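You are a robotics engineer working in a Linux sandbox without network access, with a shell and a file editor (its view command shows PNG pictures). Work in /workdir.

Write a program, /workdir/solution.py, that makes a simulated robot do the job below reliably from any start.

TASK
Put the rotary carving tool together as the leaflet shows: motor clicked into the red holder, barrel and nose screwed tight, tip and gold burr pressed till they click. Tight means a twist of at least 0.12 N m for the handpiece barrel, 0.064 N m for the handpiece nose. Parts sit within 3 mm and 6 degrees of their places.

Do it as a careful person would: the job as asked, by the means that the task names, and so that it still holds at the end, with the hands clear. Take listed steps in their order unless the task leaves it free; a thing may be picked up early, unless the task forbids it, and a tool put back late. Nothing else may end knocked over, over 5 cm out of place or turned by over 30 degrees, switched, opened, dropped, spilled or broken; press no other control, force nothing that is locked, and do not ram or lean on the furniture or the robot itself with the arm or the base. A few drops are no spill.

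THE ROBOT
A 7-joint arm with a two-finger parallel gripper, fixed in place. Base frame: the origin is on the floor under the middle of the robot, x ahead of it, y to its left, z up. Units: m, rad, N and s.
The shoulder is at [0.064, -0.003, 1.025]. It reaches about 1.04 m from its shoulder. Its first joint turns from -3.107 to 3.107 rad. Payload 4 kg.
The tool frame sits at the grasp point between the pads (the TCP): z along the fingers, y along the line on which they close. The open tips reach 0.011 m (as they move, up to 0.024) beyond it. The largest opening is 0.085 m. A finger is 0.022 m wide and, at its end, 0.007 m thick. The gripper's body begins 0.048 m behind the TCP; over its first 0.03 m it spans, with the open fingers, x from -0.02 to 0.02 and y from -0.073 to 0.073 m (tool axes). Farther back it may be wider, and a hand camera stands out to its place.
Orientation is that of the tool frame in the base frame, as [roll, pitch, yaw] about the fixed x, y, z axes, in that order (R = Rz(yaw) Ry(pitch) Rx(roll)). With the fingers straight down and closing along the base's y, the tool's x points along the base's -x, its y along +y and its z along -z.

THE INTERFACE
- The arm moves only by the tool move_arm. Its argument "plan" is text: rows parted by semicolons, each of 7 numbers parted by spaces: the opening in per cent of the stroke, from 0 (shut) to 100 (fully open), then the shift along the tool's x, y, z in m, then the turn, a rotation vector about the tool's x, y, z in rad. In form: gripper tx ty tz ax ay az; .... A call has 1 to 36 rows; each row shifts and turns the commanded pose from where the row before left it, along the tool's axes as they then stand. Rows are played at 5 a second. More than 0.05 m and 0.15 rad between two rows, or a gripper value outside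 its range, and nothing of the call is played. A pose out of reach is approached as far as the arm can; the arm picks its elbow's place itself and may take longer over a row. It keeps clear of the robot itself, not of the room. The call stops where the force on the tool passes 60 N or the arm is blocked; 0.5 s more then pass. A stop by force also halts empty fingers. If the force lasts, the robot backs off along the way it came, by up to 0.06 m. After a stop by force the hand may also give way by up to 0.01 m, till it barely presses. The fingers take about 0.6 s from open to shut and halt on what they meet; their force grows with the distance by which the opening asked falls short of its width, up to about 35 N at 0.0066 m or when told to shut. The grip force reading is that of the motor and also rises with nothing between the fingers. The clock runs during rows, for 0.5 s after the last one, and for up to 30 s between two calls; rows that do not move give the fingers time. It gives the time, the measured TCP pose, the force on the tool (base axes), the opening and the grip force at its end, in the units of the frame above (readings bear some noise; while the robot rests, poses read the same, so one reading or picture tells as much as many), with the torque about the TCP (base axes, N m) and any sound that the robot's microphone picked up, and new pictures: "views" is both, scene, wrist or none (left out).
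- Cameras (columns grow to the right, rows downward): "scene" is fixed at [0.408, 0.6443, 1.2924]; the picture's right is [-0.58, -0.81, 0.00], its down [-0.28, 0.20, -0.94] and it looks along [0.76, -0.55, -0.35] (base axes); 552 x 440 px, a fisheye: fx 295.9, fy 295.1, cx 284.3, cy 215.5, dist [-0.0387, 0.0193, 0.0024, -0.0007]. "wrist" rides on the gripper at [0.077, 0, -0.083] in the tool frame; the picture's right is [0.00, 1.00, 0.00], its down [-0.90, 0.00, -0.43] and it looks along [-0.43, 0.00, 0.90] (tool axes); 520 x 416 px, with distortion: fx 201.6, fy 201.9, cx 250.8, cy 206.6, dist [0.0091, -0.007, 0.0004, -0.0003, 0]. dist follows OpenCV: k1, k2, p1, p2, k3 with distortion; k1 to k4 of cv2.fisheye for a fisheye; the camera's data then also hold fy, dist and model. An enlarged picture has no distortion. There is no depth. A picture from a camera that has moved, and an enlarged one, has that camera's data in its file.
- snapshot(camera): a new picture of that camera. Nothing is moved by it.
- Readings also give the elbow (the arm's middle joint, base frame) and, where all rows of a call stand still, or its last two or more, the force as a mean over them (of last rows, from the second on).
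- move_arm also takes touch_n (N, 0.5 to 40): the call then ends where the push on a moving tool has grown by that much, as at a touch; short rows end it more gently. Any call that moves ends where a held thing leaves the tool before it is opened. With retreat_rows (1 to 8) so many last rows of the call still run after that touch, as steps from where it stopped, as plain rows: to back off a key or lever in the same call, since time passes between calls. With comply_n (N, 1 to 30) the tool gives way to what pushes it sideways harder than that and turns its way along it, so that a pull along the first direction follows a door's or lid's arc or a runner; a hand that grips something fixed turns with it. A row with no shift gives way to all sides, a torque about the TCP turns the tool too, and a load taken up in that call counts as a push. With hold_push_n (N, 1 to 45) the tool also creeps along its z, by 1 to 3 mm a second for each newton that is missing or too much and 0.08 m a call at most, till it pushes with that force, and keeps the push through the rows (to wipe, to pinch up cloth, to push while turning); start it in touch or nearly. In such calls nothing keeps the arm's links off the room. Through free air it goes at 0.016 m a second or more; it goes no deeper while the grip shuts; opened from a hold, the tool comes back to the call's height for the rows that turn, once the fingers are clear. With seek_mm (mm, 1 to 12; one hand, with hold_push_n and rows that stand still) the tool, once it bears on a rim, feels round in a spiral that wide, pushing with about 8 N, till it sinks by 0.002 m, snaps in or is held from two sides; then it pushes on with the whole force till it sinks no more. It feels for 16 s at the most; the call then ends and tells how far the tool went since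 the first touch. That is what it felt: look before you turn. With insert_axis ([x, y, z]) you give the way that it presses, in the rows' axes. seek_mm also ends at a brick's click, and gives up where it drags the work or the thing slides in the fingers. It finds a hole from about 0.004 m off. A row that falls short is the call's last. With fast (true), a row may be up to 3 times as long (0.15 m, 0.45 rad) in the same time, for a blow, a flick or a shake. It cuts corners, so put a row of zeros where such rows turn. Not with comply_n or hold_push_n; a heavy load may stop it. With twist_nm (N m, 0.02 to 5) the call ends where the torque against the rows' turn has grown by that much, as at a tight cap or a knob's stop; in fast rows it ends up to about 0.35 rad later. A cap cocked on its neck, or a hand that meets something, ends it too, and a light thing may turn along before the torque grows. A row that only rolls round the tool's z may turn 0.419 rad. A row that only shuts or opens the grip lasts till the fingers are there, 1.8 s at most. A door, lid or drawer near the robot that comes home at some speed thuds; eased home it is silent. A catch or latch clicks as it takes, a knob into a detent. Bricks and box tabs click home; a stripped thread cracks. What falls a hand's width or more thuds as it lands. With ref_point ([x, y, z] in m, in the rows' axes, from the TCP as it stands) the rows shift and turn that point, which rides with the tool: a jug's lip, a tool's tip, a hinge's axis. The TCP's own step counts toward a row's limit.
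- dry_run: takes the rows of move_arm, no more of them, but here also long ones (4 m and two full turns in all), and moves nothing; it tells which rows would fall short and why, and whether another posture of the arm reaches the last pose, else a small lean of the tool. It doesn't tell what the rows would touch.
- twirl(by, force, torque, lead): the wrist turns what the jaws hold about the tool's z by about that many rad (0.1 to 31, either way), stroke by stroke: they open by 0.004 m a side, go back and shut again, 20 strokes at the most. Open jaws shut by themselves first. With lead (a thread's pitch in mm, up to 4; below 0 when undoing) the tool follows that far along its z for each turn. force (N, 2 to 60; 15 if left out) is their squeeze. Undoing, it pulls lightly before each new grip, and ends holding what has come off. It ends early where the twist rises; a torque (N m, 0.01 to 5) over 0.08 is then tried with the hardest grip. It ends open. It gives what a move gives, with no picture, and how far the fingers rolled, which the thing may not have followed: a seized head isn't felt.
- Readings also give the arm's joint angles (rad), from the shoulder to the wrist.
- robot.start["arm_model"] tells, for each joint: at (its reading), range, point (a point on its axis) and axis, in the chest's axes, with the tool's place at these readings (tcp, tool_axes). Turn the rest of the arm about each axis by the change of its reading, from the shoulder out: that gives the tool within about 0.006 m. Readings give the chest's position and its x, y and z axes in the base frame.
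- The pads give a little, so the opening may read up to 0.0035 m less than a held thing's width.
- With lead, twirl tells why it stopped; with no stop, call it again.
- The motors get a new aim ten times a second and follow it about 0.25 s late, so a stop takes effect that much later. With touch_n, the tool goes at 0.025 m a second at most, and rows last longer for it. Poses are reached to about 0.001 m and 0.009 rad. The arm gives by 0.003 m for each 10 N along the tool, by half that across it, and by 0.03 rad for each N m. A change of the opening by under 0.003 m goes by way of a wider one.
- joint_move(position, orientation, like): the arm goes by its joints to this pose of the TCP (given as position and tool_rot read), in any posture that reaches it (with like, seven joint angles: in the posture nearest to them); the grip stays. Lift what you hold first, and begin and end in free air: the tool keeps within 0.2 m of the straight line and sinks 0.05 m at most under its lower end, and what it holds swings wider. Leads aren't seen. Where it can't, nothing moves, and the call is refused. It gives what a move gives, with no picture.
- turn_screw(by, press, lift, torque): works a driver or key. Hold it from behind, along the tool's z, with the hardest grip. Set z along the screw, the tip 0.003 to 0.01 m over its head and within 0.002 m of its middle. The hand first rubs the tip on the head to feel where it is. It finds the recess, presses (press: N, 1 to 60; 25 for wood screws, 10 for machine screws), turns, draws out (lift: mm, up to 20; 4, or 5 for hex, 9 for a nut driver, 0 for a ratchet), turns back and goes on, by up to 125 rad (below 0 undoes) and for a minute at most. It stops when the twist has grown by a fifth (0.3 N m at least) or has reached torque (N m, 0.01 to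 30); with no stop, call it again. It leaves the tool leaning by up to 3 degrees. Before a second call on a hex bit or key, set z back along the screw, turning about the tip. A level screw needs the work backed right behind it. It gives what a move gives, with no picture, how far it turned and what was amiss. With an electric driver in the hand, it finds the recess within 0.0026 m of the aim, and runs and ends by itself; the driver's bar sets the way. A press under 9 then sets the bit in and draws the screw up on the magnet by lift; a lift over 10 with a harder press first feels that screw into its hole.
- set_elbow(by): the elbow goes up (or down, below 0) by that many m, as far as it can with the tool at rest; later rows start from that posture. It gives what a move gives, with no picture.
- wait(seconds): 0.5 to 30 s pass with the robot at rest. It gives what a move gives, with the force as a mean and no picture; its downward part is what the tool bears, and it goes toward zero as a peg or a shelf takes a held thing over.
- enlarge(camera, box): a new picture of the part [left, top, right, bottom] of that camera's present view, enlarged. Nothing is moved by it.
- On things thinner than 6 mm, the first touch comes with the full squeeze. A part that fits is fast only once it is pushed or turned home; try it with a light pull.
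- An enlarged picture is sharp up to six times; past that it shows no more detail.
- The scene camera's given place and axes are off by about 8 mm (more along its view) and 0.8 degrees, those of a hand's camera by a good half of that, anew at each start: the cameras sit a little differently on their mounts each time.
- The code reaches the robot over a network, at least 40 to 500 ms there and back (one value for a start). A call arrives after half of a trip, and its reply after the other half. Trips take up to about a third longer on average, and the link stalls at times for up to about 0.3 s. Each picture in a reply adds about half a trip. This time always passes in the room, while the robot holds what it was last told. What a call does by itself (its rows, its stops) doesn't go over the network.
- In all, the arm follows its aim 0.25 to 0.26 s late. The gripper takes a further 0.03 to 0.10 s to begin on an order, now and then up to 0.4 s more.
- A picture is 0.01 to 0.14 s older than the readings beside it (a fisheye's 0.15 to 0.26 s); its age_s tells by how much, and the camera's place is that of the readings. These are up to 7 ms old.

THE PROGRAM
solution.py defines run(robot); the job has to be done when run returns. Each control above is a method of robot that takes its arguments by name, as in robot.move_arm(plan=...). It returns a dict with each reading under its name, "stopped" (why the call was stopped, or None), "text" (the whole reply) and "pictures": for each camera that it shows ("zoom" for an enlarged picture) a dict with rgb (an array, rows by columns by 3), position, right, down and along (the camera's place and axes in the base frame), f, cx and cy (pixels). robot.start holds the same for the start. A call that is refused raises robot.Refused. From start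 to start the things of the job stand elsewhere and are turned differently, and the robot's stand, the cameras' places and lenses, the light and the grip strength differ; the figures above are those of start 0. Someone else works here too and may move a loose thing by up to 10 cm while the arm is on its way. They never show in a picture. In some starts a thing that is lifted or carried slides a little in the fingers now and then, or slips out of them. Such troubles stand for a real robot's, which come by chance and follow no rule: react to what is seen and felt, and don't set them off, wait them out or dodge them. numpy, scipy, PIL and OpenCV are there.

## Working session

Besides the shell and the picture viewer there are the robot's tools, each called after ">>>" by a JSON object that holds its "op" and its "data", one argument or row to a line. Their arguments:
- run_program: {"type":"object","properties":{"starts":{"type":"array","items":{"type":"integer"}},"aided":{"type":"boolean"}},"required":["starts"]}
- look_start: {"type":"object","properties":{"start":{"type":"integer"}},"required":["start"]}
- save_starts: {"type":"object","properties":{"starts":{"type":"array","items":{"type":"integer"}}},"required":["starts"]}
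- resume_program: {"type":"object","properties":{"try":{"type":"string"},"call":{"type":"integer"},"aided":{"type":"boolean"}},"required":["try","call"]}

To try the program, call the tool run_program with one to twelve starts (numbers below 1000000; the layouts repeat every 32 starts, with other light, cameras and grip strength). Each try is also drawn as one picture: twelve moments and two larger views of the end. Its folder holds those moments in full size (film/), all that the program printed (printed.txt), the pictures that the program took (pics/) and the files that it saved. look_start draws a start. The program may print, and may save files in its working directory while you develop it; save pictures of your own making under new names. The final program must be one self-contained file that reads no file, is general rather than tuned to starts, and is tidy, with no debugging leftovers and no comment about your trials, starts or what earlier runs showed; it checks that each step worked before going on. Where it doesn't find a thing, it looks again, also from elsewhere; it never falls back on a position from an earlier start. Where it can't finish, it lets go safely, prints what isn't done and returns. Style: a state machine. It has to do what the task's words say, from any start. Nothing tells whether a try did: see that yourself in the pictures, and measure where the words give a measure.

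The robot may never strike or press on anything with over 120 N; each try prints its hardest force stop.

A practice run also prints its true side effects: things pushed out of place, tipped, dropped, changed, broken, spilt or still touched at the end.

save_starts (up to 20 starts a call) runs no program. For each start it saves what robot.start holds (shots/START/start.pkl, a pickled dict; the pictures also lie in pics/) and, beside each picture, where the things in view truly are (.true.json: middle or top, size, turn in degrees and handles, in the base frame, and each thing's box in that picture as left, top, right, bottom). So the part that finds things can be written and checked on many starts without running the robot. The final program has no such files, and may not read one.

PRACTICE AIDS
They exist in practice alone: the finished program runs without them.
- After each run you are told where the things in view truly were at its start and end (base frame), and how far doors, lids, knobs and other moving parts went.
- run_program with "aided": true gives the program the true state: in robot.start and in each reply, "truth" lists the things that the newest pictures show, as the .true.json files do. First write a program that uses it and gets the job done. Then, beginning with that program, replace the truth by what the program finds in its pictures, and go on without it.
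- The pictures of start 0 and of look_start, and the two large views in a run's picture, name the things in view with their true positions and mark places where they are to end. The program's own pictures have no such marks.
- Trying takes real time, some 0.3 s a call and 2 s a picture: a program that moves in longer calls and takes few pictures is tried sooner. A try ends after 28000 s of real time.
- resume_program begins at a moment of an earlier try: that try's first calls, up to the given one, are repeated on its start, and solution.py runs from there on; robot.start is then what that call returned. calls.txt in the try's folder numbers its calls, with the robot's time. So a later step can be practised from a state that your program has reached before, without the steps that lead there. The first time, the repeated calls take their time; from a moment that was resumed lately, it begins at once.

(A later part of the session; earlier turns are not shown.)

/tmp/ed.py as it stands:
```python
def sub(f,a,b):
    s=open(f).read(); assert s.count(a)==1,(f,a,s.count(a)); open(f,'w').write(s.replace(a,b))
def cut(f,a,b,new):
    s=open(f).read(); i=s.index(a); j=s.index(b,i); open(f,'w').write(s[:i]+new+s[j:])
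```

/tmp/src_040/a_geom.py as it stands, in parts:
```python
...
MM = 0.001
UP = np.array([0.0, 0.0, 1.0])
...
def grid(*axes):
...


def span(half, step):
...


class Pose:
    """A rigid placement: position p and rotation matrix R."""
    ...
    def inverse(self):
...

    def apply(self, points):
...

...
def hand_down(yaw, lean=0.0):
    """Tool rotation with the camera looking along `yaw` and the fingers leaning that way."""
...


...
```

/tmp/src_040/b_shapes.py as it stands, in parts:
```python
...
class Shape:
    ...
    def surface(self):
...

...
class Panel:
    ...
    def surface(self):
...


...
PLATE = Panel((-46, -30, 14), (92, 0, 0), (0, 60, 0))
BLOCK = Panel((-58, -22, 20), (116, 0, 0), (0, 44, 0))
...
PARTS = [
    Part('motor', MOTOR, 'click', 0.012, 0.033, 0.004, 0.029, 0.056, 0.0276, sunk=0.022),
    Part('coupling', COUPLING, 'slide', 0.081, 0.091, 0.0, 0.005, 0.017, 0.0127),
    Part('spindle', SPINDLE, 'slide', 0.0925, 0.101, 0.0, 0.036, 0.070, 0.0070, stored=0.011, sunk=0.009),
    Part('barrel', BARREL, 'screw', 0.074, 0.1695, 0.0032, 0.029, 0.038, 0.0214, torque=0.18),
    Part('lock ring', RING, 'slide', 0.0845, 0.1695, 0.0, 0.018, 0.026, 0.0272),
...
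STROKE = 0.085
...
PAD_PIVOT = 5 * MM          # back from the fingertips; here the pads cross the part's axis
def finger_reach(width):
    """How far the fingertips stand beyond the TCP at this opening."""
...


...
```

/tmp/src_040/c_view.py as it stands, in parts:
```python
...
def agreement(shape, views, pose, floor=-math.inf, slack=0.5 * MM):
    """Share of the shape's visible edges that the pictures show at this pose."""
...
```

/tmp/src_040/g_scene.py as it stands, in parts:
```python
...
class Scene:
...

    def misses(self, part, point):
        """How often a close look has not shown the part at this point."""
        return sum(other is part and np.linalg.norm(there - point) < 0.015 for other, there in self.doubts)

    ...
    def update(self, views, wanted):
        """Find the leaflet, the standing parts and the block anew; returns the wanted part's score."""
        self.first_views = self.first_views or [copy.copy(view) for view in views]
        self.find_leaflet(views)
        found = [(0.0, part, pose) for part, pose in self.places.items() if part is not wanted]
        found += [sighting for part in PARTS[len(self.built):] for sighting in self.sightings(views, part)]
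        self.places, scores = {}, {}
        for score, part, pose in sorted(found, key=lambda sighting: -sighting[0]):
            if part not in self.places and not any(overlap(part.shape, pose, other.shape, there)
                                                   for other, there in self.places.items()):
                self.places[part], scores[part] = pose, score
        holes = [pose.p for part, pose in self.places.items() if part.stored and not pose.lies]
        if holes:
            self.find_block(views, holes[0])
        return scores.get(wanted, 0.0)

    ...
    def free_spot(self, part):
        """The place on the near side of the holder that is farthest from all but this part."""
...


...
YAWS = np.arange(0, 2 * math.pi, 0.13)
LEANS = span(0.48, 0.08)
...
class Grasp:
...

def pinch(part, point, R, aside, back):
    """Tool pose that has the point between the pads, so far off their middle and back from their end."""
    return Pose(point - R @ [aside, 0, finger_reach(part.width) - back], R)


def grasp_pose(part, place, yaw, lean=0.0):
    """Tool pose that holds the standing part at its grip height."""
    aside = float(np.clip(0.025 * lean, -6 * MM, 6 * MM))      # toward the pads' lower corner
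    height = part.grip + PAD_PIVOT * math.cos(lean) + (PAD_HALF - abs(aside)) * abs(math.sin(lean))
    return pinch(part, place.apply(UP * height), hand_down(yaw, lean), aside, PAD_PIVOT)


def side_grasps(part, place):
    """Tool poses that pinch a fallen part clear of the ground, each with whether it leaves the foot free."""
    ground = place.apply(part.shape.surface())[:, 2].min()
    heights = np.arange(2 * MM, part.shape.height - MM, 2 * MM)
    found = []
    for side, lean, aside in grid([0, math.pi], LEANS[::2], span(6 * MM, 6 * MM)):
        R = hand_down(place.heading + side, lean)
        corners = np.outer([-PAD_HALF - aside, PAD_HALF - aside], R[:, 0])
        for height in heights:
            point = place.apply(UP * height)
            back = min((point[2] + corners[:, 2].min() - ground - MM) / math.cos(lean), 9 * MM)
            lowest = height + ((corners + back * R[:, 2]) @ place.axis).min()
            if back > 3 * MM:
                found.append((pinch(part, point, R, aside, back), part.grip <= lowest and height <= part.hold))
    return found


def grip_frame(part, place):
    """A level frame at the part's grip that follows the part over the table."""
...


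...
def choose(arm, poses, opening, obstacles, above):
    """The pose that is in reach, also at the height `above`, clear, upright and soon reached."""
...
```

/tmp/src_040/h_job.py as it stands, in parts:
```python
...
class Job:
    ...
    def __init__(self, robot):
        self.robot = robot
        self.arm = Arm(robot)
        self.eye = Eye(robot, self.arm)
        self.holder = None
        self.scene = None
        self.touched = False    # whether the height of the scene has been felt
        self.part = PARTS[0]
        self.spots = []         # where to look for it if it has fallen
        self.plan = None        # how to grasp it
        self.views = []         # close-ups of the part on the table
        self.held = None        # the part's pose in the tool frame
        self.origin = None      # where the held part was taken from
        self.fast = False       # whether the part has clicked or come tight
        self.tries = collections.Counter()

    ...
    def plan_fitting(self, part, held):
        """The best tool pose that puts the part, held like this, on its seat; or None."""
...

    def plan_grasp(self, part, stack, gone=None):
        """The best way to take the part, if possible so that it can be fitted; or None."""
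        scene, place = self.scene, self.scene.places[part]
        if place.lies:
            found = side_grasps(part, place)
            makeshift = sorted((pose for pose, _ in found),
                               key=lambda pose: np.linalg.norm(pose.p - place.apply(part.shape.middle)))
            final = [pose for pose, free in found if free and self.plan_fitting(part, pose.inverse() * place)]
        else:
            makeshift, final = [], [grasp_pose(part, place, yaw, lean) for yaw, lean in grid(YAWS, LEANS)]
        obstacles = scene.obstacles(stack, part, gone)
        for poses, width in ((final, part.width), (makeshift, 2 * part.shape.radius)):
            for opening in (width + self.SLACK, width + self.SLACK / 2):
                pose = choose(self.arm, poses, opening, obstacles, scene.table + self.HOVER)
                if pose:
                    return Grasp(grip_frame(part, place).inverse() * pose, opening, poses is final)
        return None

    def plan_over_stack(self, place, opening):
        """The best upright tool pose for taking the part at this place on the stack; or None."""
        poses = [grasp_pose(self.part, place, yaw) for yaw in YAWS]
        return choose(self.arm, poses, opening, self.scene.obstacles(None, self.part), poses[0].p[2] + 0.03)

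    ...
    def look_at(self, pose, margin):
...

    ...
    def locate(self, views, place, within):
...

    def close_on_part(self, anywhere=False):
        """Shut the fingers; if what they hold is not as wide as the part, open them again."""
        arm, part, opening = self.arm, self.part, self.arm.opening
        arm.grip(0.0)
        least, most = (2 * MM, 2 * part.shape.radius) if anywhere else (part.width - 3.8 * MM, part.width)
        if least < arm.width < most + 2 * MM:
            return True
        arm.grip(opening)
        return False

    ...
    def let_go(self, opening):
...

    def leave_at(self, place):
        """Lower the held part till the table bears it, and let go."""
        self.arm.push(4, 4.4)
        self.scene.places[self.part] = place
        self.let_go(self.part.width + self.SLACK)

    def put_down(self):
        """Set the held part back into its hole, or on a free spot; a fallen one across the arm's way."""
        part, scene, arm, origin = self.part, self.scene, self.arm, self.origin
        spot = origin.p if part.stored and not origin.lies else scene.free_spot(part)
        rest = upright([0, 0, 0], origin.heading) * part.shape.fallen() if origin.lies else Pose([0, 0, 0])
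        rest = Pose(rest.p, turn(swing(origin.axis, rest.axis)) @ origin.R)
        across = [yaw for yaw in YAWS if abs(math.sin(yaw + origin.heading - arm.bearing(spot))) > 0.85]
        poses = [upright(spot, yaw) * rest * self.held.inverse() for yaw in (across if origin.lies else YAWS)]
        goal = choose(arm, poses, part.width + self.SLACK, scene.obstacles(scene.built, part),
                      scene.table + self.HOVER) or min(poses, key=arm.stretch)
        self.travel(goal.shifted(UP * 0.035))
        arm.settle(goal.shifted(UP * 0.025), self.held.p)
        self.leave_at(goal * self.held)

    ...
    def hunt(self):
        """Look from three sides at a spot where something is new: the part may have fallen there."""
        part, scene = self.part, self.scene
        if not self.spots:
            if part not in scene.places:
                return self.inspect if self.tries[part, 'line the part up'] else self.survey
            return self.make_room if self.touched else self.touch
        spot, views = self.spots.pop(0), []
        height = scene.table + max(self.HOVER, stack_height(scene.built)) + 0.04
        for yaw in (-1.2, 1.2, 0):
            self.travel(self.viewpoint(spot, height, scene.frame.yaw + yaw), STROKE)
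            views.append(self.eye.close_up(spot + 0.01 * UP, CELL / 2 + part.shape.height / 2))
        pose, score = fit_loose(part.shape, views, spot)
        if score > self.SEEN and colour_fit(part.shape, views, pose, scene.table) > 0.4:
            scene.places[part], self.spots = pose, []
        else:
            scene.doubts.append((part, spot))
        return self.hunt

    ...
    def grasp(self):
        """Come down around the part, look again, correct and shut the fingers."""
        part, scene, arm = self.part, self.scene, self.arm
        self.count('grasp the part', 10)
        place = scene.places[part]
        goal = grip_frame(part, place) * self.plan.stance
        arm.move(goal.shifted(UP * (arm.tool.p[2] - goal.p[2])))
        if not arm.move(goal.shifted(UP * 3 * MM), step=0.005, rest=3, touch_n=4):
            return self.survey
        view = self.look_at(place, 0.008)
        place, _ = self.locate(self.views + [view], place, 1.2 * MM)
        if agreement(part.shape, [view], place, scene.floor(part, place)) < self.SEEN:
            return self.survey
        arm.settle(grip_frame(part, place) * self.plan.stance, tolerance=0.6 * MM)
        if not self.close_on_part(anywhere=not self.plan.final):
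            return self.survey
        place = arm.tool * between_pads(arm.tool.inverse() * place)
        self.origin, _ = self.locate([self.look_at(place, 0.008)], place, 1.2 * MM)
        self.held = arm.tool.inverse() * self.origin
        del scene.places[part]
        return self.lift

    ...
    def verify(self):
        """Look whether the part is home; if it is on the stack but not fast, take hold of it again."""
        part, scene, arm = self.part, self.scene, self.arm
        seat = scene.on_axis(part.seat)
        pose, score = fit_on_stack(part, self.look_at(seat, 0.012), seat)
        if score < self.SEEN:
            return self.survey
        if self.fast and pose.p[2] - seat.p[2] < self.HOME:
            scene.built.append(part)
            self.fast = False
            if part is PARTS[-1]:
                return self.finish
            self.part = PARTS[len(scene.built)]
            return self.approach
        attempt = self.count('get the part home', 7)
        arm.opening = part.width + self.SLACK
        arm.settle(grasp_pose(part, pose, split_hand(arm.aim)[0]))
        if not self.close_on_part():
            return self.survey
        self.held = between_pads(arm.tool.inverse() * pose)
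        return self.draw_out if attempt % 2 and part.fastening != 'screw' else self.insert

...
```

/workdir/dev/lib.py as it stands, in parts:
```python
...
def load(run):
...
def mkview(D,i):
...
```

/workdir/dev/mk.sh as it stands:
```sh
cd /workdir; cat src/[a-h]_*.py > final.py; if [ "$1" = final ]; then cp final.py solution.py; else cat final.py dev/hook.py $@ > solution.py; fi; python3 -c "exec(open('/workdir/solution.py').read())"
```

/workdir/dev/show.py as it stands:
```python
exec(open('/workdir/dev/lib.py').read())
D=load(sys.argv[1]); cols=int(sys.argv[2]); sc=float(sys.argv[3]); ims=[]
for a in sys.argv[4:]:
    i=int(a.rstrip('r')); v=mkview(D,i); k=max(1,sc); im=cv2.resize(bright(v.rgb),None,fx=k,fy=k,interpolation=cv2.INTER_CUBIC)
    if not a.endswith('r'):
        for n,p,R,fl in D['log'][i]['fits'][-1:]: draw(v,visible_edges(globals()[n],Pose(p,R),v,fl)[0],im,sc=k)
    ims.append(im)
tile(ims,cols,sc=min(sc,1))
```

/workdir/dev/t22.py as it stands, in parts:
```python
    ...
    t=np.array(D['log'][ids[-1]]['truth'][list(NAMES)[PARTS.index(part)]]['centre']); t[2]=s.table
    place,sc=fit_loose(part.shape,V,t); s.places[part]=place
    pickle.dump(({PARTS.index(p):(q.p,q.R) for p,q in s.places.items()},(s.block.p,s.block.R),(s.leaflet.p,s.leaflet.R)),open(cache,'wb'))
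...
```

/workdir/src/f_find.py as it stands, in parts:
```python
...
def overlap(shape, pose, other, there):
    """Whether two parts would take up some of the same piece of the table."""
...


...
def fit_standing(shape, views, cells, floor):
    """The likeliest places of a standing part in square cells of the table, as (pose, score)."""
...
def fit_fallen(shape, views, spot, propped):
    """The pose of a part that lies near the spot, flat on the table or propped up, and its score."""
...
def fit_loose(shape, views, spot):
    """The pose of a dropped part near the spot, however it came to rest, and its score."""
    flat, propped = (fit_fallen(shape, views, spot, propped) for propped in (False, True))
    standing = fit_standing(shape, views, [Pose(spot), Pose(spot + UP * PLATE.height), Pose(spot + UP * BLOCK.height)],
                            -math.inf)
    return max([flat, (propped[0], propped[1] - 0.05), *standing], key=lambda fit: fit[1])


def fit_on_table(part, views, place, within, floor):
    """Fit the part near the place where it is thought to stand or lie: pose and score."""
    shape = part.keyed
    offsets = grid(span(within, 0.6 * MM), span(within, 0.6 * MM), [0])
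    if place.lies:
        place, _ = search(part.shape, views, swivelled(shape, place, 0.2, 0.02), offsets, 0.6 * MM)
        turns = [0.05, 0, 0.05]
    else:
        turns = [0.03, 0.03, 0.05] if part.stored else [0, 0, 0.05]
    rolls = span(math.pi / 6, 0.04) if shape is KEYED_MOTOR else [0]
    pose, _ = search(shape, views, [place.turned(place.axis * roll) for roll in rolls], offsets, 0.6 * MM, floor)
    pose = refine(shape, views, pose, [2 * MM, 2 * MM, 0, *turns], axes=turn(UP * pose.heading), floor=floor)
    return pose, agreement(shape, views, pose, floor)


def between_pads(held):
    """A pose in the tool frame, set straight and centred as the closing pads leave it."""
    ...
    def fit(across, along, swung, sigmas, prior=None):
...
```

```bash
cd /workdir && cat > /tmp/e1.py <<'EOF'
exec(open('/tmp/ed.py').read())
F,G,H='src/f_find.py','src/g_scene.py','src/h_job.py'
cut(F,"    standing = fit_standing(shape, views, [Pose(spot)","\n\ndef fit_on_table",
'''    levels = [Pose(spot + UP * height) for height in (0.0, PLATE.height, BLOCK.height)]
    standing = [(pose, agreement(shape, views, pose)) for pose, _ in fit_standing(shape, views, levels, -math.inf)]
    return max([flat, (propped[0], propped[1] - 0.05), *standing], key=lambda fit: fit[1])
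''')
sub(G,'''def pinch(part, point, R, aside, back):''','''def pinch(point, R, width, aside, back):''')
sub(G,'finger_reach(part.width) - back], R)','finger_reach(width) - back], R)')
sub(G,'return pinch(part, place.apply(UP * height), hand_down(yaw, lean), aside, PAD_PIVOT)','return pinch(place.apply(UP * height), hand_down(yaw, lean), part.width, aside, PAD_PIVOT)')
sub(G,'''                found.append((pinch(part, point, R, aside, back), part.grip <= lowest and height <= part.hold))
    return found
''','''                free = part.grip <= lowest and height <= part.hold
                found.append((pinch(point, R, part.width, aside, back), free))
    return found


def end_grasps(part, place):
    """Tool poses that pinch a fallen part from end to end."""
    shape = part.shape
    middle, ground = place.apply(shape.middle), place.apply(shape.surface())[:, 2].min()
    return [pinch(middle, hand_down(place.heading + side), shape.height, aside, middle[2] - ground - MM)
            for side, aside in grid([-math.pi / 2, math.pi / 2], span(7.5 * MM, 7.5 * MM))]
''')
cut(H,"        scene, place = self.scene, self.scene.places[part]\n        if place.lies:","    def plan_over_stack",
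'''        scene, place, shape = self.scene, self.scene.places[part], part.shape
        if place.lies:
            found = side_grasps(part, place)
            final = [pose for pose, free in found if free and self.plan_fitting(part, pose.inverse() * place)]
            across = sorted((pose for pose, _ in found),
                            key=lambda pose: np.linalg.norm(pose.p - place.apply(shape.middle)))
            makeshift = [(across, 2 * shape.radius), (end_grasps(part, place), shape.height)]
        else:
            final, makeshift = [grasp_pose(part, place, yaw, lean) for yaw, lean in grid(YAWS, LEANS)], []
        obstacles = scene.obstacles(stack, part, gone)
        for poses, width in [(final, part.width)] + makeshift:
            for opening in (width + self.SLACK, width + self.SLACK / 2):
                pose = opening <= STROKE and choose(self.arm, poses, opening, obstacles, scene.table + self.HOVER)
                if pose:
                    return Grasp(grip_frame(part, place).inverse() * pose, opening, poses is final)
        return None

''')
sub(H,'''        least, most = (2 * MM, 2 * part.shape.radius) if anywhere else (part.width - 3.8 * MM, part.width)
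        if least < arm.width < most + 2 * MM:''','''        least, most = (2 * MM, opening - 4 * MM) if anywhere else (part.width - 3.8 * MM, part.width + 2 * MM)
        if least < arm.width < most:''')
sub(H,'''        self.scene.places[self.part] = place
        self.let_go(self.part.width + self.SLACK)''','''        self.scene.places[self.part] = place
        self.let_go(self.arm.width + self.SLACK)''')
sub(H,"spot = origin.p if part.stored and not origin.lies else scene.free_spot(part)","spot = self.holes[part] if part in self.holes and not origin.lies else scene.free_spot(part)")
sub(H,"goal = choose(arm, poses, part.width + self.SLACK, scene.obstacles(scene.built, part),","goal = choose(arm, poses, arm.width + self.SLACK, scene.obstacles(scene.built, part),")
sub(H,"""        self.fast = False       # whether""","""        self.holes = {}         # where the parts from the block stood
        self.fast = False       # whether""")
sub(H,"self.tries[part, 'line the part up'] else","self.tries[part, 'grasp the part'] else")
sub(H,'''        place = arm.tool * between_pads(arm.tool.inverse() * place)
        self.origin, _ = self.locate([self.look_at(place, 0.008)], place, 1.2 * MM)
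        self.held = arm.tool.inverse() * self.origin
''','''        if self.plan.final:
            place = arm.tool * between_pads(arm.tool.inverse() * place)
        self.origin, _ = self.locate([self.look_at(place, 0.008)], place, 1.2 * MM)
        self.held = arm.tool.inverse() * self.origin
        if part.stored and not place.lies:
            self.holes.setdefault(part, self.origin.p)
''')
sub(H,"        self.held = between_pads(arm.tool.inverse() * pose)\n","        self.origin, self.held = pose, between_pads(arm.tool.inverse() * pose)\n")
EOF
python3 /tmp/e1.py && sh dev/mk.sh && ls runs | tail -12 && python3 dev/t22.py 040_start112; cat dev/t24.py
```

```text
039_start107
039_start108
039_start109
039_start110
039_start111
040_start112
040_start113
040_start114
040_start115
040_start116
040_start117
040_start118
040_start112 coupling (np.float64(0.029281586347963406), 0.0, 0.0287, True, np.float64(0.00576899402752136)) move first: coupling 5.9 7.3 s
exec(open('/workdir/dev/lib.py').read())
import re
for run in sys.argv[1:]:
  D=load(run); L=D['log']; H=[i for i,e in enumerate(L) if e['state']=='hunt']; seen=set()
  for k in range(0,len(H),3):
    ids=H[k:k+3]; part=[p for p in PARTS if p.name==L[ids[0]]['part']][0]
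    t=L[ids[-1]]['truth'].get(list(NAMES)[PARTS.index(part)]); spot=np.array(L[ids[0]]['subject']); spot[2]=D['holder'][0][2]
    if not t or np.linalg.norm((spot-t['centre'])[:2])>.035 or t['centre'][2]>.79 or t['centre'][2]<.7 or part in seen: continue
    seen.add(part); V=[mkview(D,i) for i in ids]; shape=part.shape; out=[]; t0=time.time()
    for propped in (False,True):
      pose,sc=fit_fallen(shape,V,spot,propped); 
      out.append('%.2f h %4.0f err %s'%(sc,math.degrees(pose.heading),np.round((pose.apply(shape.middle)-t['centre'])*1e3,1)))
    st=max(fit_standing(shape,V,[Pose(spot)],-1),key=lambda f:f[1])
    print(run,part.name,'tilt',t['tilt'],'yaw',t['yaw'],out,'stand %.2f %.2f'%(st[1],agreement(shape,V,st[0])),'%.0f s'%(time.time()-t0),flush=True)
```

```bash
cd /workdir && for r in 112 113 114 115 116 117 118; do echo $r; cat runs/040_start$r/printed.txt | head -5; done; ls /tmp/sc_*; cat dev/lib.py
```

```text
112
Stopped: could not find room for the fingers (coupling). Not done: coupling, spindle, barrel, lock ring, nose, tip, gold burr
|motor * pre. |coupling gra lif car DROP102 LOST sur (90 [-39 -97   6]) HUNT |coupling~ sur HUNT |coupling~ sur HUNT |coupling~ sur HUNT |coupling~ cpu 272
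113
Stopped: FLOOR. Not done: coupling, spindle, barrel, lock ring, nose, tip, gold burr
|motor * pre. |coupling gra lif car DROP102 LOST sur (90 [-114    5 -734]) cpu 64
114
Stopped: could not find room for the fingers (gold burr). Not done: gold burr
|motor * pre. |coupling gra lif car DROP102 LOST sur (0 [-65 -61  10]) |coupling *. |spindle gra lif car DROP111 LOST sur (94 [75 24  6]) HUNT |spindle~ * rel INSP ver |barrel gra lif car DROP179 LOST sur (96 [-96 115  12]) HUNT |barrel~ * rel INSP ver ins scr. |lock ring gra lif car DROP179 LOST sur (90 [-56 170  14]) HUNT |lock ring~ gra lif car set |lock ring~ gra sur HUNT |lock ring~ * rel INSP ver |nose gra lif car DROP182 LOST sur (0 [ -73 -126   25]) |nose * scr. |tip gra lif car DROP186 LOST sur (0 [135 170   5]) |tip * pre. |gold burr gra lif car DROP184 LOST sur (86 [ 38 -48   3]) HUNT |gold burr~ sur HUNT |gold burr~ sur HUNT |gold burr~ sur HUNT |gold burr~ cpu 360
115
Stopped: FLOOR. Not done: lock ring, nose, tip, gold burr
|motor * pre. |coupling gra lif car DROP100 LOST sur (0 [-119  186   10]) |coupling *. |spindle gra lif car DROP112 LOST sur (94 [-123  -42    6]) HUNT |spindle~ * SEEK rel INSP ver |barrel gra lif car DROP181 LOST sur (0 [90 -7 24]) |barrel * scr. |lock ring gra lif car DROP181 LOST sur (90 [-414  309 -726]) cpu 171
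116
Stopped: could not get the part in (tip). Not done: tip, gold burr
|motor * pre. |coupling gra lif car DROP98 LOST sur (0 [-102   -3   10]) |coupling *. |spindle gra lif car DROP113 LOST sur (73 [ 35 -30  15]) HUNT |spindle~ gra lif car set |spindle~ * rel INSP ver |barrel gra lif car DROP99 LOST sur (0 [ 13 150  24]) |barrel * scr. |lock ring gra lif car DROP181 LOST sur (0 [-152  -13   15]) |lock ring *. |nose gra lif car DROP181 LOST sur (0 [-159   93   25]) |nose * scr. |tip gra lif car DROP184 LOST sur (90 [119  88   7]) HUNT |tip~ * SEEK dra ali ins SEEK dra ali ins SEEK dra set |tip~ * SEEK dra ali ins SEEK dra ali ins SEEK dra set |tip~ * SEEK dra ali ins SEEK dra ali ins SEEK dra cpu 291
117
Stopped: NOT FOUND. Not done: nose, tip, gold burr
|motor * pre. |coupling gra lif car DROP102 LOST sur (0 [-87 155  10]) |coupling gra sur |coupling *. |spindle gra lif car DROP113 LOST sur (94 [-92 -21   6]) HUNT |spindle~ * rel INSP ver |barrel gra lif car DROP99 LOST sur (96 [-45  63  12]) HUNT |lock ring gra lif car set |barrel~ gra lif car set |barrel~ * rel INSP ver ins scr. |lock ring gra lif car DROP100 LOST sur (0 [-172    1   15]) |lock ring *. |nose gra lif car DROP181 LOST sur (0 [  0   0 142]) HUNT HUNT HUNT sur HUNT HUNT HUNT sur HUNT HUNT HUNT sur HUNT HUNT HUNT sur cpu 479
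118
The carving tool is put together.
|motor * pre. |coupling gra lif car DROP100 LOST sur (0 [-61  54  10]) |coupling *. |spindle gra lif car DROP100 LOST sur (113 [171 -22  18]) HUNT |spindle~ gra lif car set |spindle~ * rel INSP ver |barrel gra lif car DROP96 LOST sur (0 [-181  -67   24]) |barrel * scr. |lock ring gra lif car DROP180 LOST sur (90 [ -57 -194   14]) HUNT |lock ring~ * rel INSP ver |nose gra sur |nose gra lif car DROP101 LOST sur (0 [ -31 -171   25]) |nose * scr. |tip gra lif car DROP181 LOST sur (0 [-126  194    5]) |tip * pre. |gold burr gra lif car DROP183 LOST sur (86 [ 44 -88   3]) HUNT |gold burr~ gra lif car ali SLID1.6 ins SEEK rel INSP ver fin cpu 293
/tmp/sc_030_start0.pkl
/tmp/sc_032_start2.pkl
/tmp/sc_033_start10.pkl
/tmp/sc_033_start12.pkl
/tmp/sc_033_start13.pkl
/tmp/sc_033_start2.pkl
/tmp/sc_035_start5.pkl
/tmp/sc_040_start112.pkl
import sys,pickle,time,glob,os
ROOT='/workdir/'
for f in sorted(glob.glob(ROOT+'src/[a-h]_*.py')): exec(compile(open(f).read(),f,'exec'))
np.set_printoptions(suppress=True,linewidth=200,precision=3)
NAMES={'handpiece motor':MOTOR,'drive coupling':COUPLING,'collet spindle':SPINDLE,'handpiece barrel':BARREL,'ribbed lock ring':RING,'handpiece nose':NOSE,'nose tip':TIP,'gold ball burr':BURR}
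def draw(v,Ps,im=None,col=(0,255,0),sc=1):
    im=cv2.resize(v.rgb,None,fx=sc,fy=sc,interpolation=cv2.INTER_CUBIC) if im is None else im
    for p in (v.project(Ps)+.5)*sc-.5:
        if np.all(np.abs(p)<1e4): cv2.circle(im,(int(p[0]*16),int(p[1]*16)),10,col,-1,cv2.LINE_AA,4)
    return im
def tile(ims,cols,out='/tmp/v.png',sc=1,rot=True):
    h=max(i.shape[0] for i in ims); w=max(i.shape[1] for i in ims)
    o=np.zeros((h*((len(ims)+cols-1)//cols),w*cols,3),np.uint8)
    for k,i in enumerate(ims): o[k//cols*h:k//cols*h+i.shape[0],k%cols*w:k%cols*w+i.shape[1]]=i[::-1,::-1] if rot else i
    cv2.imwrite(out,cv2.resize(o,None,fx=sc,fy=sc,interpolation=cv2.INTER_AREA)[...,::-1])
def load(run):
    d=[run+'/d.pkl'] if os.path.exists(run) else glob.glob(f'/workdir/runs/{run}/d.pkl') or glob.glob(f'/workdir/runs/{run}*/d.pkl')
    return pickle.load(open(d[0],'rb'))
def mkview(D,i):
    e=D['log'][i]; p=dict(e['pic']); p['rgb']=cv2.imdecode(p['png'],1)
    return View(p,Pose(*e['tool']),e['width'],Pose(*(D['mount'] if e['state']=='calibrate' else e['mount'])),e.get('subject',D['holder'][0] if e['state']=='survey' else e['tool'][0]))
def bright(im,g=0.7): return np.clip(255*(im/255.)**g,0,255).astype(np.uint8)
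```

```bash
cd /workdir && ls -la /tmp/sc_040_start112.pkl; grep -n "fit_fallen\|fit_standing\|^HUNT\|^APPROACH coupling" runs/040_start112/log.txt | head -40; python3 dev/t24.py 040_start112
```

```text
-rw-r--r-- 1 agent agent 1578 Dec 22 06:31 /tmp/sc_040_start112.pkl
14:HUNT motor t=59 tool [ 625.9  134.2 1049.8] j [0.3  0.58 0.04 1.06 0.07 1.39 2.47] elb 1.37 w 0.0853 table 0.7398
39:APPROACH coupling t=150 tool [630.5 129.8 817. ] j [ 0.18  0.87 -0.08  1.27  0.07  1.    2.78] elb 1.30 w 0.0597 table 0.7401
59:HUNT coupling t=215 tool [ 624.7  134.  1049.8] j [ 0.27  0.58 -0.02  1.06  0.11  1.38  2.45] elb 1.38 w 0.0852 table 0.7401
60:      fit_fallen 24 score 0.46 col 0.94 tilt 90 z 6.4 err [-0.75 -0.21  0.46] 90 cpu 2
61:      fit_fallen 24 score 0.46 col 0.94 tilt 91 z 6.3 err [-0.6  -0.25  0.2 ] 90 cpu 6
62:      fit_standing 24 score 0.36 col 0.83 tilt 0 z 20.0 err [  2.91 -22.12  24.06] 90 cpu 0
63:      fit_standing 24 score 0.22 col 1.00 tilt 0 z -0.0 err [-5.21  0.04  4.06] 90 cpu 0
64:      fit_standing 24 score 0.28 col 0.56 tilt 0 z 14.0 err [  4.45 -22.03  18.06] 90 cpu 0
65:HUNT coupling t=263 tool [549.5  47.6 907.5] j [ 0.01  0.56 -0.13  1.56  0.08  1.02  2.78] elb 1.38 w 0.0852 table 0.7401
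67:APPROACH coupling t=263 tool [549.5  47.6 907.5] j [ 0.01  0.56 -0.13  1.56  0.08  1.02  2.78] elb 1.38 w 0.0852 table 0.7401
78:HUNT coupling t=312 tool [ 624.9  126.1 1050.5] j [ 0.59  0.68  0.92  1.08 -0.65  1.53 -2.05] elb 1.35 w 0.0852 table 0.7401
79:      fit_fallen 29 score 0.45 col 0.94 tilt 90 z 6.4 err [-0.73 -0.06  0.46] 90 cpu 2
80:      fit_fallen 29 score 0.45 col 0.94 tilt 91 z 6.2 err [-0.46 -0.09  0.09] 90 cpu 6
81:      fit_standing 29 score 0.34 col 0.83 tilt 0 z 20.0 err [  3.28 -21.95  24.06] 90 cpu 0
82:      fit_standing 29 score 0.22 col 1.00 tilt 0 z -0.0 err [-4.7   1.02  4.06] 90 cpu 0
83:      fit_standing 29 score 0.29 col 0.67 tilt 0 z 14.0 err [  4.6  -22.19  18.06] 90 cpu 0
84:HUNT coupling t=365 tool [549.6  47.5 908.3] j [-0.09  0.58 -0.29  1.55  0.18  1.04  2.7 ] elb 1.38 w 0.0852 table 0.7401
86:APPROACH coupling t=365 tool [549.6  47.5 908.3] j [-0.09  0.58 -0.29  1.55  0.18  1.04  2.7 ] elb 1.38 w 0.0852 table 0.7401
97:HUNT coupling t=409 tool [ 631.3  135.7 1049.2] j [0.32 0.75 0.03 0.74 0.12 1.7  1.26] elb 1.33 w 0.0852 table 0.7401
98:      fit_fallen 34 score 0.46 col 1.00 tilt 90 z 6.4 err [-0.7  -0.14  0.46] 90 cpu 2
99:      fit_fallen 34 score 0.46 col 0.94 tilt 92 z 6.5 err [-0.54 -0.17  0.17] 90 cpu 6
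100:      fit_standing 34 score 0.21 col 0.94 tilt 0 z 20.0 err [ 0.11 -9.84 24.06] 90 cpu 0
101:      fit_standing 34 score 0.19 col 0.44 tilt 0 z 0.0 err [-11.36  -0.     4.06] 90 cpu 0
102:      fit_standing 34 score 0.17 col 0.94 tilt 0 z 14.0 err [  1.01 -12.21  18.06] 90 cpu 0
103:HUNT coupling t=458 tool [550.1  49.5 908. ] j [-0.13  0.59 -0.35  1.55  0.22  1.04  2.65] elb 1.38 w 0.0852 table 0.7401
105:APPROACH coupling t=458 tool [550.1  49.5 908. ] j [-0.13  0.59 -0.35  1.55  0.22  1.04  2.65] elb 1.38 w 0.0852 table 0.7401
116:HUNT coupling t=517 tool [ 625.2  134.2 1049.8] j [ 0.13  0.6  -0.32  1.05  0.29  1.41  2.33] elb 1.37 w 0.0852 table 0.7401
117:      fit_fallen 39 score 0.44 col 0.94 tilt 90 z 6.4 err [-0.89 -0.08  0.46] 90 cpu 2
118:      fit_fallen 39 score 0.44 col 1.00 tilt 93 z 6.0 err [-0.06 -0.19 -0.36] 90 cpu 5
119:      fit_standing 39 score 0.36 col 0.83 tilt 0 z 20.0 err [  3.02 -22.05  24.06] 90 cpu 0
120:      fit_standing 39 score 0.20 col 1.00 tilt 0 z 0.0 err [-4.89  0.87  4.06] 90 cpu 0
121:      fit_standing 39 score 0.28 col 0.56 tilt 0 z 14.0 err [  4.43 -22.    18.06] 90 cpu 0
122:HUNT coupling t=564 tool [550.4  48.  907.4] j [-0.15  0.6  -0.39  1.55  0.25  1.04  2.63] elb 1.37 w 0.0852 table 0.7401
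124:APPROACH coupling t=564 tool [550.4  48.  907.4] j [-0.15  0.6  -0.39  1.55  0.25  1.04  2.63] elb 1.37 w 0.0852 table 0.7401
040_start112 coupling tilt 90 yaw -92.0 ['0.41 h  178 err [-0.7 -0.2  0.5]', '0.42 h  178 err [-0.6 -0.2  0.2]'] stand 0.22 0.16 13 s
```

```bash
cd /workdir && cat > /tmp/t.py <<'EOF'
exec(open('/workdir/dev/lib.py').read())
D=load('040_start112'); part=PARTS[1]; shape=part.shape
H=[i for i,e in enumerate(D['log']) if e['state']=='hunt']
for k in range(0,len(H),3):
  V=[mkview(D,i) for i in H[k:k+3]]
  for spot in (np.array(D['log'][H[k]]['truth']['drive coupling']['centre']), np.array(D['log'][H[k]]['subject'])):
    spot[2]=D['holder'][0][2]
    levels = [Pose(spot + UP * height) for height in (0.0, PLATE.height, BLOCK.height)]
    print(k,spot,[round(fit_fallen(shape,V,spot,p)[1],2) for p in (0,1)],[(round(sc,2),round(agreement(shape,V,p),2),round(p.p[2]-spot[2],3)) for p,sc in fit_standing(shape,V,levels,-1)])
P,b,l=pickle.load(open('/tmp/sc_040_start112.pkl','rb')); print(P[1])
EOF
python3 /tmp/t.py; python3 dev/show.py 040_start112 3 1 24 25 26
```

```text
0 [0.591 0.033 0.74 ] [np.float64(0.42), np.float64(0.42)] [(np.float64(0.37), np.float64(0.23), np.float64(0.014)), (np.float64(0.49), np.float64(0.36), np.float64(0.02)), (np.float64(0.26), np.float64(0.18), np.float64(-0.0))]
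0 [0.59  0.038 0.74 ] [np.float64(0.41), np.float64(0.42)] [(np.float64(0.36), np.float64(0.23), np.float64(0.02)), (np.float64(0.22), np.float64(0.16), np.float64(-0.0)), (np.float64(0.28), np.float64(0.16), np.float64(0.014))]
3 [0.591 0.033 0.74 ] [np.float64(0.37), np.float64(0.37)] [(np.float64(0.37), np.float64(0.23), np.float64(0.014)), (np.float64(0.47), np.float64(0.33), np.float64(0.02)), (np.float64(0.25), np.float64(0.17), np.float64(-0.0))]
3 [0.591 0.038 0.74 ] [np.float64(0.38), np.float64(0.39)] [(np.float64(0.34), np.float64(0.2), np.float64(0.02)), (np.float64(0.22), np.float64(0.15), np.float64(-0.0)), (np.float64(0.29), np.float64(0.17), np.float64(0.014))]
6 [0.591 0.033 0.74 ] [np.float64(0.4), np.float64(0.4)] [(np.float64(0.38), np.float64(0.23), np.float64(0.014)), (np.float64(0.49), np.float64(0.37), np.float64(0.02)), (np.float64(0.26), np.float64(0.19), np.float64(-0.0))]
6 [0.591 0.04  0.74 ] [np.float64(0.4), np.float64(0.41)] [(np.float64(0.21), np.float64(0.12), np.float64(0.02)), (np.float64(0.19), np.float64(0.12), np.float64(0.0)), (np.float64(0.17), np.float64(0.12), np.float64(0.014))]
9 [0.591 0.033 0.74 ] [np.float64(0.37), np.float64(0.39)] [(np.float64(0.38), np.float64(0.24), np.float64(0.014)), (np.float64(0.49), np.float64(0.38), np.float64(0.02)), (np.float64(0.25), np.float64(0.18), np.float64(0.0))]
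9 [0.59  0.038 0.74 ] [np.float64(0.36), np.float64(0.39)] [(np.float64(0.36), np.float64(0.22), np.float64(0.02)), (np.float64(0.2), np.float64(0.13), np.float64(0.0)), (np.float64(0.28), np.float64(0.16), np.float64(0.014))]
(array([0.595, 0.009, 0.76 ]), array([[ 1., -0.,  0.],
       [ 0.,  1.,  0.],
       [-0., -0.,  1.]]))
```

View /tmp/v.png

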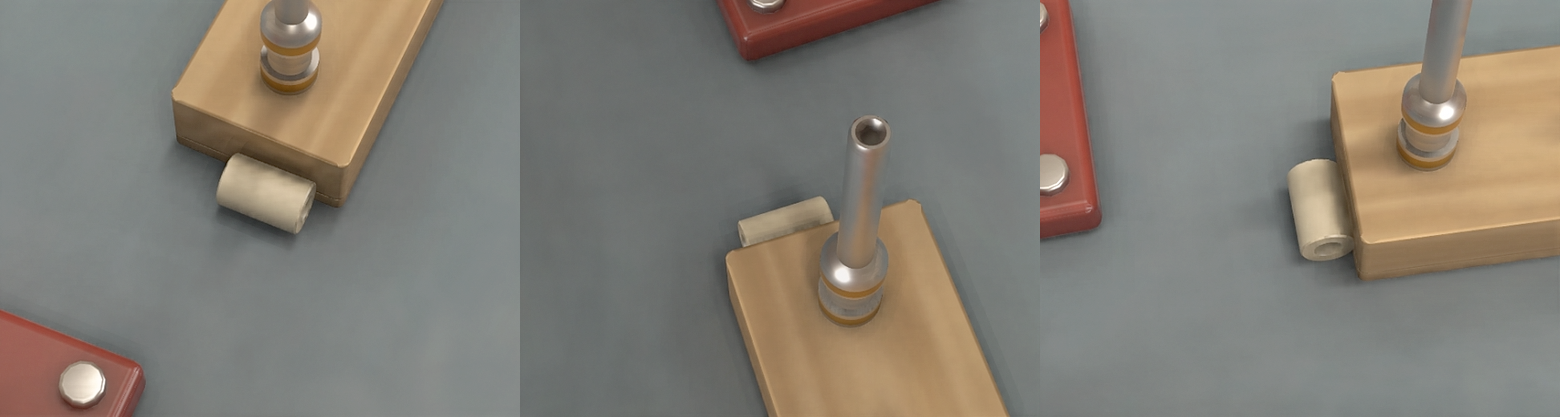

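```bash
cd /workdir && cat > /tmp/e2.py <<'EOF'
exec(open('/tmp/ed.py').read())
F,G,H='src/f_find.py','src/g_scene.py','src/h_job.py'
sub(F,'''"""The pose of a dropped part near the spot, however it came to rest, and its score."""''','''"""The ways in which a dropped part may have come to rest near the spot, as (pose, score)."""''')
sub(F,"return max([flat, (propped[0], propped[1] - 0.05), *standing], key=lambda fit: fit[1])","return [flat, (propped[0], propped[1] - 0.05), *standing]")
sub(G,'''            if part not in self.places and not any(overlap(part.shape, pose, other.shape, there)
                                                   for other, there in self.places.items()):
''','''            if part not in self.places and self.is_free(part, pose):
''')
sub(G,'''    def misses(self, part, point):''','''    def is_free(self, part, pose):
        """Whether no other loose part is known to be where this one would be."""
        return not any(overlap(part.shape, pose, other.shape, there)
                       for other, there in self.places.items() if other is not part)

    def misses(self, part, point):''')
sub(H,'''        pose, score = fit_loose(part.shape, views, spot)
''','''        fits = [(pose, score) for pose, score in fit_loose(part.shape, views, spot) if scene.is_free(part, pose)]
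        pose, score = max(fits, key=lambda fit: fit[1], default=(None, 0.0))
''')
sub('dev/t22.py',"place,sc=fit_loose(part.shape,V,t);","place,sc=max([f for f in fit_loose(part.shape,V,t) if s.is_free(part,f[0])],key=lambda f:f[1]);")
EOF
python3 /tmp/e2.py && sh dev/mk.sh && rm /tmp/sc_040_start112.pkl && python3 dev/t22.py 040_start112 040_start114 035_start5 033_start10 033_start12 033_start13
```

```text
040_start112 coupling (np.float64(0.010000000002554394), 0.0, np.float64(0.036000000000000004), False, np.float64(0.0033579424850732308)) move first: coupling 3.7 4.9 s
040_start114 gold burr None move first: gold burr 1.6 1.4 s
035_start5 lock ring (np.float64(0.029997856164373265), 0.0, 0.0432, True, np.float64(0.0880318186077901)) move first: lock ring 0.5 1.3 s
033_start10 spindle None move first: spindle 2.1 9.1 s
033_start12 motor (np.float64(0.0640729353218291), 0.0, np.float64(0.043800000000000006), False, np.float64(0.01766105270837138)) move first: motor 7.2 9.7 s
033_start13 motor (np.float64(0.07007293533449095), 0.0, np.float64(0.043800000000000006), False, np.float64(0.006523921972120341)) move first: motor 17.2 19.5 s
```

```bash
cd /workdir && cp -r src /tmp/src_041 && echo "POOL_=['coupling','spindle','barrel','lock ring','nose','tip','gold burr']" > /tmp/d.py; sh dev/mk.sh /tmp/d.py dev/drop2.py
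```

```text
(no output)
```

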